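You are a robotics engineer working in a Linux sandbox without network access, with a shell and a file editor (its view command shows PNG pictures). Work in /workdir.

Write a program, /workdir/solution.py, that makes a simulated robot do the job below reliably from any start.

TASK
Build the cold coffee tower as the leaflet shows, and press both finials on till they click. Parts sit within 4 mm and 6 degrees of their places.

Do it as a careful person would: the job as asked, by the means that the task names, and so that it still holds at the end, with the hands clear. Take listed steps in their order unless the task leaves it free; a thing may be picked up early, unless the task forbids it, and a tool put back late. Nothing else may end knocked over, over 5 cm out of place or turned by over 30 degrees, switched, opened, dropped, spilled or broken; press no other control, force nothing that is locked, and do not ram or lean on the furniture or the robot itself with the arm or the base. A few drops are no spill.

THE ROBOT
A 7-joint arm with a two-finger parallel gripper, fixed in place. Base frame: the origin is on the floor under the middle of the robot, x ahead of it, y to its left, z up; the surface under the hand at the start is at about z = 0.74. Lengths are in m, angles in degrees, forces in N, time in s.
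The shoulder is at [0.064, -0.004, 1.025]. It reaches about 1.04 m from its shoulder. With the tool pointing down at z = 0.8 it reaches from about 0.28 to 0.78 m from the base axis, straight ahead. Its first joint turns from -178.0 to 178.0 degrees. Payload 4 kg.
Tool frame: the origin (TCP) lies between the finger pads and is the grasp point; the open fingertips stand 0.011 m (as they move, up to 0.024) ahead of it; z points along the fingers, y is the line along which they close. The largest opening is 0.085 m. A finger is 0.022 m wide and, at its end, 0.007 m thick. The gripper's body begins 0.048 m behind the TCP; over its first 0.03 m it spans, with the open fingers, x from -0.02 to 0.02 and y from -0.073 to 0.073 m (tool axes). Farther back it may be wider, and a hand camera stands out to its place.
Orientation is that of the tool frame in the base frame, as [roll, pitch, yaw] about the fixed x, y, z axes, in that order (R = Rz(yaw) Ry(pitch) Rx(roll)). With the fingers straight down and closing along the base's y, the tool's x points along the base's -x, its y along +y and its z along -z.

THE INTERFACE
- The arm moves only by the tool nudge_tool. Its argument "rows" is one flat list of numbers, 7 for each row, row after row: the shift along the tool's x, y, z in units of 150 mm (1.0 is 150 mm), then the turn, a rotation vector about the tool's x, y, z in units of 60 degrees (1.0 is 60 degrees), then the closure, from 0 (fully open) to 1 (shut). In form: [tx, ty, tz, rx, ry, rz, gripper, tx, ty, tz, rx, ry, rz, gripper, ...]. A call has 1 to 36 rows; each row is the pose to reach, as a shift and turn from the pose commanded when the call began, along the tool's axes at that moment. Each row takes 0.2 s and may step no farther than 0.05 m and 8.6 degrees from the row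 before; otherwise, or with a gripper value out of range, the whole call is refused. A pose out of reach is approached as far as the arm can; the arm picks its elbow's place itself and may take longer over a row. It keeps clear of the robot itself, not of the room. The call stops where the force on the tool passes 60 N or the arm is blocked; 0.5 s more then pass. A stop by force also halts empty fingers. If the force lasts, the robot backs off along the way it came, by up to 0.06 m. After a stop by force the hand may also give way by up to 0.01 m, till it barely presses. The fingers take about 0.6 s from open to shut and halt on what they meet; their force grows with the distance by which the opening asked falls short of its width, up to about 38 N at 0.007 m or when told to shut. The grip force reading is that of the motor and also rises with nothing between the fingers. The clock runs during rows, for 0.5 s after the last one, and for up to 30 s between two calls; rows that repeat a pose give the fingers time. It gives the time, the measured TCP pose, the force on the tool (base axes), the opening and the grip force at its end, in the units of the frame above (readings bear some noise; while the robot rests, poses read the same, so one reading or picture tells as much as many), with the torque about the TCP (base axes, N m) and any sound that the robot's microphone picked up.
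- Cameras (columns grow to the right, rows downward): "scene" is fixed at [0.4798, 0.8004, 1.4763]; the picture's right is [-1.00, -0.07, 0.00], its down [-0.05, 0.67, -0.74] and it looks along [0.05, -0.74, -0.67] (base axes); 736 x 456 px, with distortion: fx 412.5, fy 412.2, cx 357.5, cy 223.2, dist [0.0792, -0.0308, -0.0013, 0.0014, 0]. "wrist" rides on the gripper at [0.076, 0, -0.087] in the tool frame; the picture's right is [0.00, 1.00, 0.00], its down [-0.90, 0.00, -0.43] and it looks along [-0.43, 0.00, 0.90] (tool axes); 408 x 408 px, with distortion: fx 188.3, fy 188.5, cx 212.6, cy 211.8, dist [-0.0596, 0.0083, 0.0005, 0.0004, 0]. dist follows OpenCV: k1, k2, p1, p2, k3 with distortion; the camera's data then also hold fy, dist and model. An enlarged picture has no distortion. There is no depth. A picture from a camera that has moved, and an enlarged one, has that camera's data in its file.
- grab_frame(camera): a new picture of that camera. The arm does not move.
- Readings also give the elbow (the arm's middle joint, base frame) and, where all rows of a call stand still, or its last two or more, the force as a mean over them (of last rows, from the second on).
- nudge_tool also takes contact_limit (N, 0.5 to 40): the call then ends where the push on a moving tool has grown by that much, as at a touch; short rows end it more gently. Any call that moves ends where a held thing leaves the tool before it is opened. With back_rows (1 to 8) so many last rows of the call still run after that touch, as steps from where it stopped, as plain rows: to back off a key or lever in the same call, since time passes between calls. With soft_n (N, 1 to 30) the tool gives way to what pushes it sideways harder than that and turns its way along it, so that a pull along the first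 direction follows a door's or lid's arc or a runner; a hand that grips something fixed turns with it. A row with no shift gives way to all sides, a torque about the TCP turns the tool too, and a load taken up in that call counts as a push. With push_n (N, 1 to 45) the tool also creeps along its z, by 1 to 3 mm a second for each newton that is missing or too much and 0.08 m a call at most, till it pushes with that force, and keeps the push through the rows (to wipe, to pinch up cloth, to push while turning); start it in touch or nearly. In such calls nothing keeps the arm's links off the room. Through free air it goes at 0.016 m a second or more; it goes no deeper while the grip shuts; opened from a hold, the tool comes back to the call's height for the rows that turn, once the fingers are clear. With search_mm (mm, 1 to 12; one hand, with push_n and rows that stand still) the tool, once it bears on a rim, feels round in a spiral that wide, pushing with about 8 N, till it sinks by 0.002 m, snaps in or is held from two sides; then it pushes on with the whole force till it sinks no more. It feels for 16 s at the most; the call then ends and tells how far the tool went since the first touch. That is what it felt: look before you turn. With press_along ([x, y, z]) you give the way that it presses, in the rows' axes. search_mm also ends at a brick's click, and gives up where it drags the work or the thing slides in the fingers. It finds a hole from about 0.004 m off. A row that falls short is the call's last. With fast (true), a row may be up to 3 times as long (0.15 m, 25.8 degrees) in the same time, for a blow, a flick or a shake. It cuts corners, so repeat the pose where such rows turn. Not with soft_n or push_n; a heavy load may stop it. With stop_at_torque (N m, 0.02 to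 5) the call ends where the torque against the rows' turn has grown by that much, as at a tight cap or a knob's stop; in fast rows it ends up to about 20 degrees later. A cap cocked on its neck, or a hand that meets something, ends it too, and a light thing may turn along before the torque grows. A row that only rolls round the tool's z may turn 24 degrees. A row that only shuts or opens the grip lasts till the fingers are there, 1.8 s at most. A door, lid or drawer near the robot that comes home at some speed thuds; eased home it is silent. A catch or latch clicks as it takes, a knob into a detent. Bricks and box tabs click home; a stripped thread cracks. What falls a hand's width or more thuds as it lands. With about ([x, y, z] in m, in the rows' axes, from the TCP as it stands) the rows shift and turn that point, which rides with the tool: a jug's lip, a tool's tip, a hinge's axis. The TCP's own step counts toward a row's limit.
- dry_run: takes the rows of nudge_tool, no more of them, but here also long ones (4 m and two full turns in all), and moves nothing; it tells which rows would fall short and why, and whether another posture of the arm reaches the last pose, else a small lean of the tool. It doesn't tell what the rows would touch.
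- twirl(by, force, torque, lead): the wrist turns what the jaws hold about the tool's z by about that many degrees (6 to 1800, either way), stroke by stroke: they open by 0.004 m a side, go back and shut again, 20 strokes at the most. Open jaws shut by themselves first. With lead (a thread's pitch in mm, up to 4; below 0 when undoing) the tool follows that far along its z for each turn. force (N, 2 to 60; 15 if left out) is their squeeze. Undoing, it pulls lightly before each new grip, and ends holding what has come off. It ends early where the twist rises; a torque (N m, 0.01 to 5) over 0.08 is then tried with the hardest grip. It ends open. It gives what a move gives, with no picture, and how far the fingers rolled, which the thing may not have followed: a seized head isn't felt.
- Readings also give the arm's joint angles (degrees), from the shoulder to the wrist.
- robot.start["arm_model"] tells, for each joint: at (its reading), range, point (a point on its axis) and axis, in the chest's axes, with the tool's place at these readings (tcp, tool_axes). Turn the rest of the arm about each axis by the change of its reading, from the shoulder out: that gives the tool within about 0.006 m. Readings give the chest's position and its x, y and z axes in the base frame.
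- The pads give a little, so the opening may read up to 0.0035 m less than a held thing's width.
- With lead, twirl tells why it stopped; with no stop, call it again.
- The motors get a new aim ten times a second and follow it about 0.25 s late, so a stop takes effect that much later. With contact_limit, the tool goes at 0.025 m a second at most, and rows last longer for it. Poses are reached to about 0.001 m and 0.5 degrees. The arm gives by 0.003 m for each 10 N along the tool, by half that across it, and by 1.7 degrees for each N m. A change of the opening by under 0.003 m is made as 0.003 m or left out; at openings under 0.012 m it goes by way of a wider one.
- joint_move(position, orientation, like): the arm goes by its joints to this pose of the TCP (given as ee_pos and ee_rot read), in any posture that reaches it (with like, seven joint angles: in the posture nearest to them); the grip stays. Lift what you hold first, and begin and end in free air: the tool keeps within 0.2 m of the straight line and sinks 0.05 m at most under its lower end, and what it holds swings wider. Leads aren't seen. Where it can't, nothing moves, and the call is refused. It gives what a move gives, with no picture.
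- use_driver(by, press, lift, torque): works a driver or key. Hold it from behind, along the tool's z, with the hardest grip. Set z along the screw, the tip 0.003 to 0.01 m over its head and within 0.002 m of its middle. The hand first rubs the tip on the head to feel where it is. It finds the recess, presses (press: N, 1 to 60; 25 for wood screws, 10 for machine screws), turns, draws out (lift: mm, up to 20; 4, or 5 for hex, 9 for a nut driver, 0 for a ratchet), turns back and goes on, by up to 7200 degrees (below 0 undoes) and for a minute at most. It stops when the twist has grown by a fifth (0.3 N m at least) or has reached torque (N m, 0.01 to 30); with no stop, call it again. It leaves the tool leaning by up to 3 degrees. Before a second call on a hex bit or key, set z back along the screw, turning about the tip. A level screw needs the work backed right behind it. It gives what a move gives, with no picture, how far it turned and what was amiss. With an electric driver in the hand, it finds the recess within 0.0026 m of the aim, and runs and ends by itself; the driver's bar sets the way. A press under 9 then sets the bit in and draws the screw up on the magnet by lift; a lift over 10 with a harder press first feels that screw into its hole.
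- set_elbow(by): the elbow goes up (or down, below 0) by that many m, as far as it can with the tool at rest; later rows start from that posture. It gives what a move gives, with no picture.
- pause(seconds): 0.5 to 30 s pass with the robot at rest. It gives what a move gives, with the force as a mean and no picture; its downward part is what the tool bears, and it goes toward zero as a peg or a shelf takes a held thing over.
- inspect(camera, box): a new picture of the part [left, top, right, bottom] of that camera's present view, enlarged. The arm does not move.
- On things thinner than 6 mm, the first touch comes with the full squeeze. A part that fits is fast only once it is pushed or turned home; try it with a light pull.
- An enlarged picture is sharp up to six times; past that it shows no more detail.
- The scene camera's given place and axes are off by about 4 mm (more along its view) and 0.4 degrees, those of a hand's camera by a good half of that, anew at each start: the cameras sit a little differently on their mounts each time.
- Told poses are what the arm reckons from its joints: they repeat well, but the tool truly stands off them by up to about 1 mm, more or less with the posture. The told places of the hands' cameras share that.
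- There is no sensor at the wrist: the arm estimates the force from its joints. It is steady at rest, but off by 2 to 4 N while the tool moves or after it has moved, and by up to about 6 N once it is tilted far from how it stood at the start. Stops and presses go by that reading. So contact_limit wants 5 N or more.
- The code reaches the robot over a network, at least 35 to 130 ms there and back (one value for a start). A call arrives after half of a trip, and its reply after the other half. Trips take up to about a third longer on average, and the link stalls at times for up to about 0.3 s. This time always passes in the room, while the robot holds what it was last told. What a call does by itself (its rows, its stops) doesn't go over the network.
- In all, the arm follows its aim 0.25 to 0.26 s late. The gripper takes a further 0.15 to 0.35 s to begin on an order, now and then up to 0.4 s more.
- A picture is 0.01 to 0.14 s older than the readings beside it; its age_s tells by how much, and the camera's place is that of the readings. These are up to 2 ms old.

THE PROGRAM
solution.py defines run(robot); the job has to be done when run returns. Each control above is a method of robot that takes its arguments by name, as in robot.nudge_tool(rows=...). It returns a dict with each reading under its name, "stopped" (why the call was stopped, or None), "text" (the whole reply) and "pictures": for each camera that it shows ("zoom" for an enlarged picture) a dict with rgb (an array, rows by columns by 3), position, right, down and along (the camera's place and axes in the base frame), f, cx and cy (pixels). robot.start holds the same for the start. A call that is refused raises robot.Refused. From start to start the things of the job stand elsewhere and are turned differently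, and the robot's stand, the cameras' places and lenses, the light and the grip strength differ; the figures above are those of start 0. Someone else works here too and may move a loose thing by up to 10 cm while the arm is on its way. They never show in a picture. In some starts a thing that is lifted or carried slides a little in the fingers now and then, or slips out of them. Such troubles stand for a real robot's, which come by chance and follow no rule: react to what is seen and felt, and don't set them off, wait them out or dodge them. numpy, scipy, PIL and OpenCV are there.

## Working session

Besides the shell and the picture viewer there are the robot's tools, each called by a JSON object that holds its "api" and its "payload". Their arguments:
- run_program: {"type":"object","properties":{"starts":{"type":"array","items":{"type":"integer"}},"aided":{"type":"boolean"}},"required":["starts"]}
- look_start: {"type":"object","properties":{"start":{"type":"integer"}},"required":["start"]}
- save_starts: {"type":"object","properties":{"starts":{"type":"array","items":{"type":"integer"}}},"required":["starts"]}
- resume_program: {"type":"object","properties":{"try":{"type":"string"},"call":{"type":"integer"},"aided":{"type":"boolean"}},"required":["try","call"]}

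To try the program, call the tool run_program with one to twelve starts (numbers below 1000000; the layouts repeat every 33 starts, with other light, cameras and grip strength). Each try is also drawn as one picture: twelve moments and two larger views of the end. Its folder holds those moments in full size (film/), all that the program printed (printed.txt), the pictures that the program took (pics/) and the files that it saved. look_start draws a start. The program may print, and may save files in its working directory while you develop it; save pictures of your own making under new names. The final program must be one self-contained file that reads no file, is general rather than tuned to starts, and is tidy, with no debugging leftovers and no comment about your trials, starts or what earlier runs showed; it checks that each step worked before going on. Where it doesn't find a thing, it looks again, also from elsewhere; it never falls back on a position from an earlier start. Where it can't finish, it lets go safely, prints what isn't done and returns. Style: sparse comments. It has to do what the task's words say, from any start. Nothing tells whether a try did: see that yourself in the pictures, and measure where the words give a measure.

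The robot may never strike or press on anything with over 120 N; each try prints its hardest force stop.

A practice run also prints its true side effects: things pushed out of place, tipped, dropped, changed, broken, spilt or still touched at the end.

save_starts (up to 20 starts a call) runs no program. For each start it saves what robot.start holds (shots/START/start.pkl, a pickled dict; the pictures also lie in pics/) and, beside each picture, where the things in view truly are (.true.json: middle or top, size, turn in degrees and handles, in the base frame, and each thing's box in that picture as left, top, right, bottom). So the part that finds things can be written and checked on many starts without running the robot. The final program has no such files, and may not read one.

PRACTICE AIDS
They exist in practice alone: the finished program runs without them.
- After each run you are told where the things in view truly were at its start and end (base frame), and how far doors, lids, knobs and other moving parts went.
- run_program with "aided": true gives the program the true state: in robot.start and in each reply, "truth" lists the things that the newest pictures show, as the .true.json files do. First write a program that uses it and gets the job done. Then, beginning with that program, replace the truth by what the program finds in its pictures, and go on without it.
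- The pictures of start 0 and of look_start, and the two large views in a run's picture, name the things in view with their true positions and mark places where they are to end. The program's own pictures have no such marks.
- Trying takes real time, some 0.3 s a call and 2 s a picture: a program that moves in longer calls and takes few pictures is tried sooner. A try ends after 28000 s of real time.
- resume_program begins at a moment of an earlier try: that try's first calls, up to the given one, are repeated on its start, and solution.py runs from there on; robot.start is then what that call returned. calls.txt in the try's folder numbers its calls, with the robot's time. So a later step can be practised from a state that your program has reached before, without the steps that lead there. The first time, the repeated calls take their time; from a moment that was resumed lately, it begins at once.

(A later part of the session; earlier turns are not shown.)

```bash
cd /workdir; ls; ls dev; wc -l dev/m*.py
```

```text
dev
pics
runs
shots
solution.py
start0
all.sh
base.py
build.py
col0.npz
col1.npz
data.py
ed.py
found
kin0.py
m0_head.py
m1_solids.py
m2_parts.py
m3_fit.py
m4_colour.py
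m4_find.py
m5_arm.py
m6_plan.py
m7_move.py
m8_job.py
m9_dev.py
mk_sets.py
off.py
res.py
rv.py
sets
shapes0.py
slips.py
st.py
sum.sh
t1.py
t2.py
t3.py
t4.py
t_cal.py
t_cal2.py
t_chk.py
t_col.py
t_col2.py
t_find.py
t_grip.py
t_grip2.py
t_job.py
t_leaf.py
t_pal.py
t_plan.py
t_seek.py
t_seek2.py
t_shape.py
t_show.py
x_lift.py
x_survey.py
    76 dev/m0_head.py
   130 dev/m1_solids.py
    74 dev/m2_parts.py
   112 dev/m3_fit.py
    43 dev/m4_colour.py
   321 dev/m4_find.py
    88 dev/m5_arm.py
   315 dev/m6_plan.py
   114 dev/m7_move.py
   684 dev/m8_job.py
    62 dev/m9_dev.py
    20 dev/mk_sets.py
  2039 total
```

```bash
cd /workdir; cat dev/m0_head.py dev/m2_parts.py
```

```text
"""Builds the cold coffee tower of the leaflet: finds the parts with the hand camera, plans a grasp
that also suits each part's place, and checks every step by sight and touch."""
from collections import Counter, namedtuple
from functools import cache

import cv2
import numpy as np
from scipy import ndimage
from scipy.spatial import cKDTree
from scipy.spatial.transform import Rotation, Slerp

MM = 1e-3
TABLE = 0.74
EX, EY, EZ = np.eye(3)


def unit(v):
    v = np.asarray(v, float)
    return v / np.maximum(np.linalg.norm(v, axis=-1, keepdims=True), 1e-12)


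def turn(axis, degrees):
    return Rotation.from_rotvec(unit(axis) * np.radians(degrees)).as_matrix()


def frame(R=None, p=(0, 0, 0)):
    T = np.eye(4)
    T[:3, 3] = p
    if R is not None:
        T[:3, :3] = R
    return T


def inv(T):
    return frame(T[:3, :3].T, -T[:3, :3].T @ T[:3, 3])


def carry(T, points):
    return points @ T[:3, :3].T + T[:3, 3]


def shifted(T, by):
    return frame(T[:3, :3], T[:3, 3] + by)


def angle(a, b):
    return np.degrees(np.arccos(np.clip(unit(a) @ unit(b), -1, 1)))


def swing(a, b):
    """The smallest rotation that takes direction a to direction b."""
    axis = np.cross(a, b)
    if np.linalg.norm(axis) < 1e-9:
        axis = np.cross(a, EX if abs(a[0]) < 0.9 else EY)
    return turn(axis, angle(a, b))


def twist(x):
    return frame(Rotation.from_rotvec(x[3:]).as_matrix(), x[:3])


def untwist(T):
    return np.r_[T[:3, 3], Rotation.from_matrix(T[:3, :3]).as_rotvec()]


def apart(A, B):
    """The distance (m) and the angle (degrees) between two poses."""
    x = untwist(inv(A) @ B)
    return np.linalg.norm(x[:3]), np.degrees(np.linalg.norm(x[3:]))


def ring(n):
    a = np.linspace(0, 2 * np.pi, n, endpoint=False)
    return np.c_[np.cos(a), np.sin(a), np.zeros(n)]


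# ---------------------------------------------------------------- the kit (mm; z = 0 at each part's foot)

GREEN, WOOD, BRASS, PINE, WHITE, BLACK, AQUA, BLUE, AMBER, GROUNDS, STEEL, PAPER = range(12)
PIN_X = 70


def post(body):
    return [Lathe([(0, 21, BLACK), (5.5, 21), (5.5, 1.5, BRASS), (7, 0), (11, 0), (11, 20, WOOD), (10.8, body),
                   (5, body, BRASS), (5, body + 28), (3.2, body + 30), (0, body + 30)])]


SOLIDS = {
    'base': [Board((199, 129, 19.6), WOOD), Lathe([(34, 22, BRASS), (34, 23.5), (29.8, 23.5), (29.8, 22)])]
            + [Lathe([(5, 22, BRASS), (5, 38), (3.2, 40), (0, 40)], (x, 0)) for x in (-PIN_X, PIN_X)],
    'shelf': [Board((176, 56, 12), WOOD, [(-PIN_X, 5.6), (0, 16.8), (PIN_X, 5.6)])],
    'short post': post(50),
    'medium post': post(90),
    'long post': post(115),
    'carafe': [Lathe([(0, 0, AQUA), (26, 0), (27.7, 4), (27.7, 50), (20, 61)], clear=True),
               Lathe([(17, 61, BLACK), (20, 61), (20, 72), (17, 72), (17, 61)])],
    'funnel': [Lathe([(0, 0, WHITE), (2.8, 0), (15.7, 17), (15.7, 26), (22, 26), (25.6, 34), (25.6, 52),
                      (22, 52), (22, 34), (0, 34)])],
    'beaker': [Lathe([(0, 0, AMBER), (13, 0), (15.8, 3), (15.8, 15), (27, 15), (27, 77), (24, 77), (24, 20),
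                      (0, 20)], clear=True)],
    'basket': [Lathe([(0, 0, STEEL), (20, 0), (23.1, 6), (23.1, 45), (27.1, 45), (27.1, 57), (24, 57, GROUNDS),
                      (23.6, 49), (0, 49)])],
    'disc': [Lathe([(0, 0, BLACK), (21, 0), (23.2, 3), (23.2, 6), (27.4, 6), (27.4, 15), (0, 15)])],
    'finial': [Lathe([(0, 19, BLACK), (5.5, 19), (5.5, 1.5, BRASS), (7, 0), (11, 0), (11, 19.7), (10.7, 20.1),
                      (9.8, 24.3), (9.1, 25.6), (3.8, 31), (0, 31)])],
    'valve': [Lathe([(0, 0, BRASS), (2.3, 0), (7, 7.5), (7, 14), (13, 14), (15.6, 17), (15.6, 26), (22.6, 26),
                     (22.6, 48), (18, 48), (16.5, 46.5), (16.5, 33), (0, 33)])],
    'flask': [Lathe([(0, 0, BLUE), (13, 0), (15.8, 3), (15.8, 14), (21, 14), (29, 24), (29, 80), (26, 80),
                     (26, 24), (0, 24)], clear=True)],
    'lid': [Lathe([(0, 0, WOOD), (23, 0), (25.2, 3), (25.2, 7), (29, 7), (29, 12), (26.6, 14), (9, 14, BRASS),
                   (9, 26), (6, 29), (0, 29)])],
    'rack': [Board((310, 80, 30), PINE, [(x, 17.2) for x in (-117, -39, 39, 117)])],
    'peg board': [Board((299, 59.6, 11.5), PINE)]
                 + [Lathe([(4.8, 12, PINE), (4.8, 25), (3, 27), (0, 27)], (x, 0)) for x in range(-125, 126, 50)],
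    'leaflet': [Board((420, 297, 3), PAPER, at=(0, 148.5, -3))],
}
BOARDS = ('leaflet', 'rack', 'peg board', 'base', 'shelf')
SKIN = {kind: [np.concatenate(a) for a in zip(*[s.skin((8 if kind in BOARDS else 4) * MM) for s in solids])]
        for kind, solids in SOLIDS.items()}
BOUNDS = {kind: np.array([skin[0].min(0), skin[0].max(0)]) for kind, skin in SKIN.items()}
COUNT = {kind: 3 if kind == 'shelf' else 2 if kind == 'finial' or 'post' in kind else 1 for kind in SOLIDS}


class Thing:
    def __init__(self, kind, T):
        self.kind, self.T, self.solids = kind, T, SOLIDS[kind]

    @property
    def middle(self):
        return carry(self.T, BOUNDS[self.kind].mean(0))

    @property
    def tilt(self):
        return angle(self.T[:3, 2], EZ)

    @property
    def points(self):
        return carry(self.T, SKIN[self.kind][0])


def hand_boxes(gap):
    """The hand as boxes (low and high corner, tool frame): first the fingers, then the rest."""
    y = gap / MM / 2
    tip = 24.3 - 13.3 * (y / 42.5) ** 2.7
    finger = [[(-11, y, tip - 38), (11, y + 7.5, tip)], [(-11, y + 7, tip - 45), (11, y + 14, tip - 7)],
              [(-19, y + 4, -80), (19, y + 33, tip - 40)], [(-19, y / 2 + 8, -80), (19, y + 8, tip / 2 - 56)]]
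    mirrored = [[(a[0], -b[1], a[2]), (b[0], -a[1], b[2])] for a, b in finger]
    body = [[(-20, -60, -100), (20, 60, -68)], [(-40, -40, -200), (40, 40, -93)], [(-30, -38, -95), (30, 38, -72)],
            [(-58, -17, -122), (-35, 17, -82)], [(35, -14, -130), (97, 14, -80)], [(35, -46, -175), (80, 46, -128)]]
    return np.array(finger + mirrored + body) * MM
```

```bash
cd /workdir; cat dev/m6_plan.py
```

```text
# ---------------------------------------------------------------- planning

# Where a part is gripped: width, lowest and highest point (mm).
BANDS = {'shelf': (56, 0, 12), 'short post': (22, 2, 50), 'medium post': (22, 2, 90), 'long post': (22, 2, 115),
         'carafe': (55.4, 5, 50), 'funnel': (51.2, 34, 52), 'beaker': (54, 16, 77), 'basket': (54.2, 45, 57),
         'disc': (54.8, 6, 15), 'finial': (22, 0, 21), 'valve': (45.2, 26, 48), 'flask': (58, 24, 80),
         'lid': (18, 14, 27)}
LEANS = (0, 12, -12, 24, -24, 35, -35, 45, -45, 55, -55, 66, -66, 78, -78, 90, -90, 102, -102, 115, -115, 130, -130,
         145, -145, 160, -160, 180)
ALLOWANCE = np.array([0, 0.5, 1, 1] * 2 + [4] * 6) * MM
# The arm's radius at eight places each along the upper arm, the forearm and the wrist.
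GIRTH = np.interp(range(24), (5, 7, 8, 10, 13, 15, 16, 20), (60, 78, 78, 56, 54, 64, 64, 47)) * MM
# The camera mast on the robot's stand, and its head.
MAST = np.vstack([ring(12) * 0.022 + [-0.065, 0.155, z] for z in np.arange(0.75, 1.5, 0.02)]
                 + [Board((130, 110, 100), BLACK, at=(-45, 155, 1510)).skin(0.02)[0]])
STAND_OFF = 0.09
LIFT = 0.04


def width_of(kind):
    return BANDS[kind][0] * MM


@cache
def cloud(kind):
    return np.vstack([s.skin(2.5 * MM)[0] for s in SOLIDS[kind]])


def corners(boxes):
    return np.vstack([np.where(pick, boxes[:, 0], boxes[:, 1]) for pick in np.ndindex(2, 2, 2)])


def box_gap(points, boxes, allowance=ALLOWANCE):
    """The least distance between points and boxes, up to 15 mm."""
    points = points[points[:, 2] < boxes[:, 1, 2].max() + 0.015].T[:, None]
    low, high = boxes[:, 0].T[..., None], boxes[:, 1].T[..., None]
    d = np.maximum(np.maximum(low - points, points - high), 0) ** 2
    return min(0.015, (np.sqrt((d[0] + d[1] + d[2]).min(1, initial=1)) - allowance).min())


@cache
def grasps(kind):
    """Ways to hold a part, best first: (cost, lean from its axis, the tool's pose in the part's frame,
    the outermost points that touch a pad)."""
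    width, low, high = BANDS[kind]
    boxes = hand_boxes(width * MM)
    tip = boxes[0, 1, 2]
    flat = kind == 'shelf'
    xs = np.arange(-87, 88, 2) if flat else [0]
    face = np.array([(x, 0, z) for x in xs for z in np.arange(low + 0.25, high, 0.5)]) * MM
    sides = np.arange(-60, 61, 20) if flat else np.arange(-8, 9, 2 if width < 30 else 4)
    out = []
    for lean in LEANS[:7] if flat else LEANS:
        R = turn(EY, lean) @ np.diag([-1.0, 1, -1])
        for side in sides:
            longest = 0
            for z in np.arange(high + 14, low - 14, -1.0) if abs(lean) <= 90 else np.arange(low - 14, high + 14, 1.0):
                G = frame(R, np.array([side, 0, z]) * MM - R[:, 2] * (tip - 0.011))
                p = carry(inv(G), face)
                p = p[(np.abs(p[:, 0]) < 0.0095) & (p[:, 2] < tip - 0.5 * MM) & (p[:, 2] > tip - 0.036)]
                touch = len(p) * (0.05 if flat else 0.5)
                if touch < max(5, longest + (0.7 if touch < 12 else 2.5 if touch < 20 else 5)) or longest > 29:
                    continue
                longest = touch
                body = carry(inv(G), SKIN[kind][0])
                if box_gap(body, boxes[8:], 0) > 0.01 and box_gap(body, boxes[[2, 3, 6, 7]], 0) > 1.5 * MM:
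                    if kind != 'lid' or box_gap(body[SKIN[kind][0][:, 2] < 0.0141], boxes, 0) > 1.5 * MM:
                        ends = p[np.r_[p.argmin(0)[::2], p.argmax(0)[::2]]] - EZ * tip
                        out.append((8 / touch + abs(side) / (50 if flat else 25) + (abs(lean) / 60) ** 2, lean, G, ends))
    return sorted(out, key=lambda g: g[0])


def leeway(ends, tools):
    """For each tool pose, how far the part could slide down between the pads before it left them."""
    down = unit(-tools[:, 2, [0, 2]] + 1e-6)
    sideways = (0.011 - np.sign(down[:, :1]) * ends[:, 0]) / np.abs(down[:, :1])
    return np.minimum(sideways, -ends[:, 2] / np.maximum(down[:, 1:], 1e-3)).max(1)


def turns_of(kind, T):
    """The poses that look like T, the part being turned about its axis."""
    if kind == 'shelf':
        return np.array([T, T @ frame(turn(EZ, 180))])
    level = np.degrees(np.arctan2(T[2, 1], T[2, 0])) if 10 < angle(T[:3, 2], EZ) < 170 else 0
    return np.array([T @ frame(turn(EZ, level + a)) for a in range(0, 360, 15)])


def backed(T, by):
    return T @ frame(p=[0, 0, -by])


class Room:
    """The obstacles, and the paths and postures that keep clear of them."""

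    def __init__(self, kinematics, things):
        self.kinematics, self.things = kinematics, things
        self.points = np.vstack([t.points for t in things] + [MAST])
        self.tree = cKDTree(self.points)
        self.near = {}

    def around(self, centre):
        key = tuple(np.round(centre, 2))
        if key not in self.near:
            far = np.linalg.norm(self.points - centre, axis=1)
            fine = [carry(t.T, cloud(t.kind)) for t in self.things if np.linalg.norm(t.points - centre, axis=1).min() < 0.07]
            self.near[key] = np.vstack([self.points[(far > 0.06) & (far < 0.32)]]
                                       + [p[np.linalg.norm(p - centre, axis=1) < 0.07] for p in fine])
        return self.near[key]

    def access(self, T, part):
        """The hand's clearance when it grips the part at T, comes open along its axis and leaves upward,
        and the opening for that."""
        width = width_of(part.kind)
        shut = hand_boxes(width)
        floor = (carry(T, corners(shut))[:, 2] - np.tile(2 * ALLOWANCE, 8)).min() - TABLE
        if floor < 0.3 * MM:
            return floor, OPEN
        points = carry(inv(T), self.around(carry(part.T, EZ * BANDS[part.kind][2] * MM)))
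        clear = box_gap(points, shut)
        high = points[points @ T[2, :3] > -0.02]
        for rise in (0.012, 0.025, 0.04, 0.06, 0.085) if clear > 0 and T[2, 2] > -0.99 else ():
            clear = min(clear, box_gap(high - rise * T[2, :3], shut))
        if clear < 0.3 * MM:
            return 0, OPEN
        for play in (14 * MM, 10 * MM, 7 * MM):
            boxes = hand_boxes(width + play)
            boxes[:, 0, 2] -= STAND_OFF
            wide = box_gap(points, boxes)
            if wide > min(clear - MM, 4 * MM):
                break
        return min(clear, wide, floor if floor < 1.2 * MM else floor + 4 * MM), width + play

    def arm_clearance(self, places, T):
        s = np.linspace(0, 1, 8)[:, None, None]
        links = [(places[:, 1], places[:, 3]), (places[:, 3], places[:, 5]), (places[:, 5], T[:, :3, 3] - 0.2 * T[:, :3, 2])]
        spine = np.vstack([a + s * (b - a) for a, b in links])
        clear = self.tree.query(spine, distance_upper_bound=0.13)[0]
        return (np.minimum(clear, spine[..., 2] - TABLE).reshape(24, -1) - GIRTH[:, None]).min(0)

    def postures(self, poses):
        """Joint angles for tool poses, and a cost that is infinite where the arm can't go."""
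        q, ok = self.kinematics.solve(poses)
        T, places, _ = self.kinematics.forward(q)
        d = np.degrees(q)
        strain = [(np.abs(d[:, 6]) - 145) / 20, (35 - d[:, 3]) / 20, (d[:, 3] - 132) / 10, (30 - d[:, 5]) / 15,
                  (d[:, 5] - 105) / 10, (np.abs(d[:, 4]) - 50) / 60, (np.abs(d[:, 2]) - 8) / 10]
        clear = self.arm_clearance(places, T)
        cost = (np.maximum(0, strain) ** 2).sum(0) + np.maximum(0, 0.04 - clear) / 0.03
        return q, np.where(ok & (clear > 0.012) & (self.self_clearance(T) > 0.02), cost, np.inf)

    def self_clearance(self, T):
        hand = np.einsum('nij,kj->nki', T[:, :3, :3], corners(hand_boxes(OPEN))) + T[:, None, :3, 3]
        return np.linalg.norm(hand[..., :2] - self.kinematics.points[0, :2], axis=2).min(1) - 0.075

    def clearances(self, q, gap, load=np.zeros((0, 3))):
        """For rows of joint angles: the distance to the nearest obstacle, and the height over the table."""
        T, places, _ = self.kinematics.forward(q)
        points = np.vstack([hand_points(round(gap, 2)), load])
        points = points @ np.swapaxes(T[:, :3, :3], 1, 2) + T[:, None, :3, 3]
        clear = self.tree.query(points, distance_upper_bound=0.032)[0].min(1)
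        return (np.min([clear, self.arm_clearance(places, T), self.self_clearance(T)], 0),
                points[..., 2].min(1) - TABLE)

    def route(self, A, qa, B, qb, gap, held=None, level=True):
        """A clear way from A to B, or None: where a straight move out of A ends, the postures to swing through,
        and where a straight move into B begins. With `level`, a held thing (its pose given in the tool's frame)
        that is upright at both ends is kept so."""
        solve, forward = self.kinematics.solve, self.kinematics.forward
        load = held.points[::5] if held else np.zeros((0, 3))
        level = level and held and max(angle((T @ held.T)[:3, 2], EZ) for T in (A, B)) < 10
        clear_ends, high_ends = self.clearances(np.array([qa, qb]), gap, load)

        def passable(poses, q):
            gone = np.linalg.norm(poses[:, :3, 3] - np.array([A, B])[:, None, :3, 3], axis=2)
            clear, high = self.clearances(q, gap, load)
            need = (0.7 * clear_ends.clip(0, 0.03)[:, None] + 0.2 * np.maximum(0, gone - 0.05)).min(0)
            floor = (high_ends[:, None] - 0.01 + 0.5 * np.maximum(0, gone - 0.03)).min(0)
            return ((clear >= np.minimum(need, 0.03) - MM) & (high >= np.minimum(floor, 0.11))).all()

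        def exits(T, q):
            out = [(0, T, q)]
            inward = -unit(T[:3, 3] * [1, 1, 0])
            for way in (EZ, unit(EZ + 0.6 * inward), unit(0.5 * EZ - T[:3, 2])):
                poses = np.array([shifted(T, way * d) for d in np.arange(0, 0.37, 0.015)])
                qs, ok = solve(poses, q)
                for n in (4, 8, 13, 18, 24):
                    if not (ok[1:n + 1].all() and np.abs(qs[n] - q).max() < 1.3 and passable(poses[:n + 1], qs[:n + 1])):
                        break
                    out.append((n * 0.015 + 0.03, poses[n], qs[n]))
            return out

        def divided(knots, pace):
            pieces = [np.linspace(a, b, 2 + int(np.abs(b - a).max() / pace))[1:] for a, b in zip(knots, knots[1:])]
            return np.vstack([knots[0], *pieces])

        def swept(q0, q1):
            knots = [q0, q1]
            if level and (forward(divided(knots, 0.1))[0] @ held.T)[:, 2, 2].min() < 0.98:
                knots = divided(knots, 0.6)
                poses = forward(knots)[0]
                poses[1:-1, :3, :3] = np.reshape([swing((T @ held.T)[:3, 2], EZ) @ T[:3, :3] for T in poses[1:-1]], (-1, 3, 3))
                knots, ok = solve(poses, knots)
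                if not ok.all() or np.abs(np.diff(knots, axis=0)).max() > 1.1:
                    return None
            q = divided(knots, 0.035)
            poses = forward(q)[0]
            return list(knots[1:]) if passable(poses[::4], q[::4]) and passable(poses, q) else None

        def span(q0, q1):
            return np.linalg.norm((q1 - q0) * [0.5, 0.5, 0.3, 0.4, 0.3, 0.3, 0.15])

        if knots := swept(qa, qb):
            return A, knots, B
        starts, ends = exits(A, qa), exits(B, qb)
        pairs = sorted(((a, b) for a in starts for b in ends), key=lambda p: p[0][0] + p[1][0] + span(p[0][2], p[1][2]))
        for a, b in pairs[:40] + pairs[40::3]:
            if knots := swept(a[2], b[2]):
                return a[1], knots, b[1]
        down = np.diag([-1.0, 1, -1])
        stops = [frame(turn(EZ, heading) @ turn(EY, -lean) @ down @ turn(EZ, 180), turn(EZ, heading) @ [r, 0, z])
                 for heading in range(-60, 61, 20) for r, z, lean in ((0.36, 1.0, 0), (0.36, 1.22, 0), (0.52, 1.25, 20))]
        qs, ok = solve(np.array(stops))
        qs[:, 6] = (qa[6] + qb[6]) / 2
        for q in sorted(qs[ok], key=lambda q: span(qa, q) + span(q, qb)):
            first, second = (sorted(options, key=lambda e: e[0] + span(e[2], q)) for options in (starts, ends))
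            out = next(((T, knots) for _, T, q0 in first if (knots := swept(q0, q))), None)
            back = out and next(((T, knots) for _, T, q1 in second if (knots := swept(q, q1))), None)
            if back:
                return out[0], out[1] + back[1], back[0]
        return self.route(A, qa, B, qb, gap, held, False) if level and held.kind != 'basket' else None

    def buried(self, part):
        """The things that stand or lean on the part."""
        own = part.points
        tree = cKDTree(own[:, :2])
        out = []
        for thing in self.things:
            p = thing.points
            d, i = tree.query(p[:, :2], k=8, distance_upper_bound=3 * MM)
            over = np.isfinite(d) & (p[:, 2:] > own[i.clip(0, len(own) - 1), 2] + 4 * MM)
            if thing.kind in BANDS and over.any(1).sum() > 5 and thing.middle[2] > part.middle[2] + 3 * MM:
                out.append(thing)
        return out


@cache
def hand_points(gap):
    boxes = hand_boxes(gap)
    skins = [Board((b[1] - b[0]) / MM, BLACK, at=np.r_[b[:, :2].mean(0), b[0, 2]] / MM).skin(0.025)[0] for b in boxes]
    return np.vstack(skins + [corners(boxes)])


Plan = namedtuple('Plan', 'cost part pose q opening')


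def workable(room, tools, rise):
    """Joint angles and costs for tool poses at which a part is taken or set down."""
    raised = tools.copy()
    raised[:, 2, 3] += rise
    q, strain = room.postures(np.vstack([tools, raised, backed(tools, 0.035)]))
    q, strain = q.reshape(3, -1, 7), strain.reshape(3, -1).max(0)
    strain[np.ptp(q, axis=0).max(1) > 0.8] = np.inf
    return q[0], strain + 0.5 * (1 + tools[:, 2, 2]) ** 2


def plan_pick(room, part, goals, q_now, rise, ledge=-np.inf, bound=np.inf):
    """The best way to take the part so that it can be set at one of the goals, coming down by `rise`.
    The fingers stay above `ledge`, a height on the part."""
    sides = [turns_of(part.kind, part.T), np.vstack([turns_of(part.kind, g) for g in goals])]
    pads, reach, best = corners(hand_boxes(width_of(part.kind))[:2]), {}, None
    for cost, lean, G, ends in grasps(part.kind):
        if cost >= bound:
            break
        if carry(G, pads)[:, 2].min() < ledge + 1.2 * MM:
            continue
        if lean not in reach:
            reach[lean] = [workable(room, side @ G, lift) for side, lift in zip(sides, (LIFT, rise))]
        (qa, a), (qb, b) = reach[lean]
        a, b = (c + weight / (1 + leeway(ends, side @ G) / MM) for c, side, weight in zip((a, b), sides, (9, 3)))
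        total = (cost + (a + 0.08 * np.abs(qa - q_now).max(1))[:, None] + b
                 + 0.08 * np.abs(qa[:, None] - qb).max(2))
        openings = [{}, {}]
        while total.min() < bound:
            i, j = np.unravel_index(total.argmin(), total.shape)
            if i in openings[0] and j in openings[1]:
                q, ok = room.kinematics.solve(np.array([sides[0][i], sides[1][j]]) @ G, np.array([qa[i], qb[j]]))
                if ok.all():
                    bound = total[i, j]
                    best = Plan(bound, part, sides[0][i] @ G, q[0], openings[0][i])
                total[i, j] = np.inf
                continue
            side, k = (0, i) if i not in openings[0] else (1, j)
            clear, openings[side][k] = room.access(sides[side][k] @ G, Thing(part.kind, sides[side][k]))
            extra = np.inf if clear < 1.2 * MM else 2.5 * MM / clear - 0.16
            total[(k, slice(None)) if side == 0 else (slice(None), k)] += extra
    return best


def plan_place(room, held, goals, q_now, rise):
    """Ways to set the held part (its pose given in the tool's frame) at one of the goals, best first."""
    ends = np.vstack([turns_of(held.kind, g) for g in goals])
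    tools = ends @ inv(held.T)
    q, cost = workable(room, tools, rise)
    cost += 0.08 * np.abs(q - q_now).max(1)
    plans = []
    for i in np.argsort(cost)[:np.isfinite(cost).sum()]:
        part = Thing(held.kind, ends[i])
        clear, opening = room.access(tools[i], part)
        if clear > 0.3 * MM:
            plans.append(Plan(cost[i] + 2.5 * MM / clear, part, tools[i], q[i], opening))
        if len(plans) == 12:
            break
    return sorted(plans, key=lambda p: p.cost)
```

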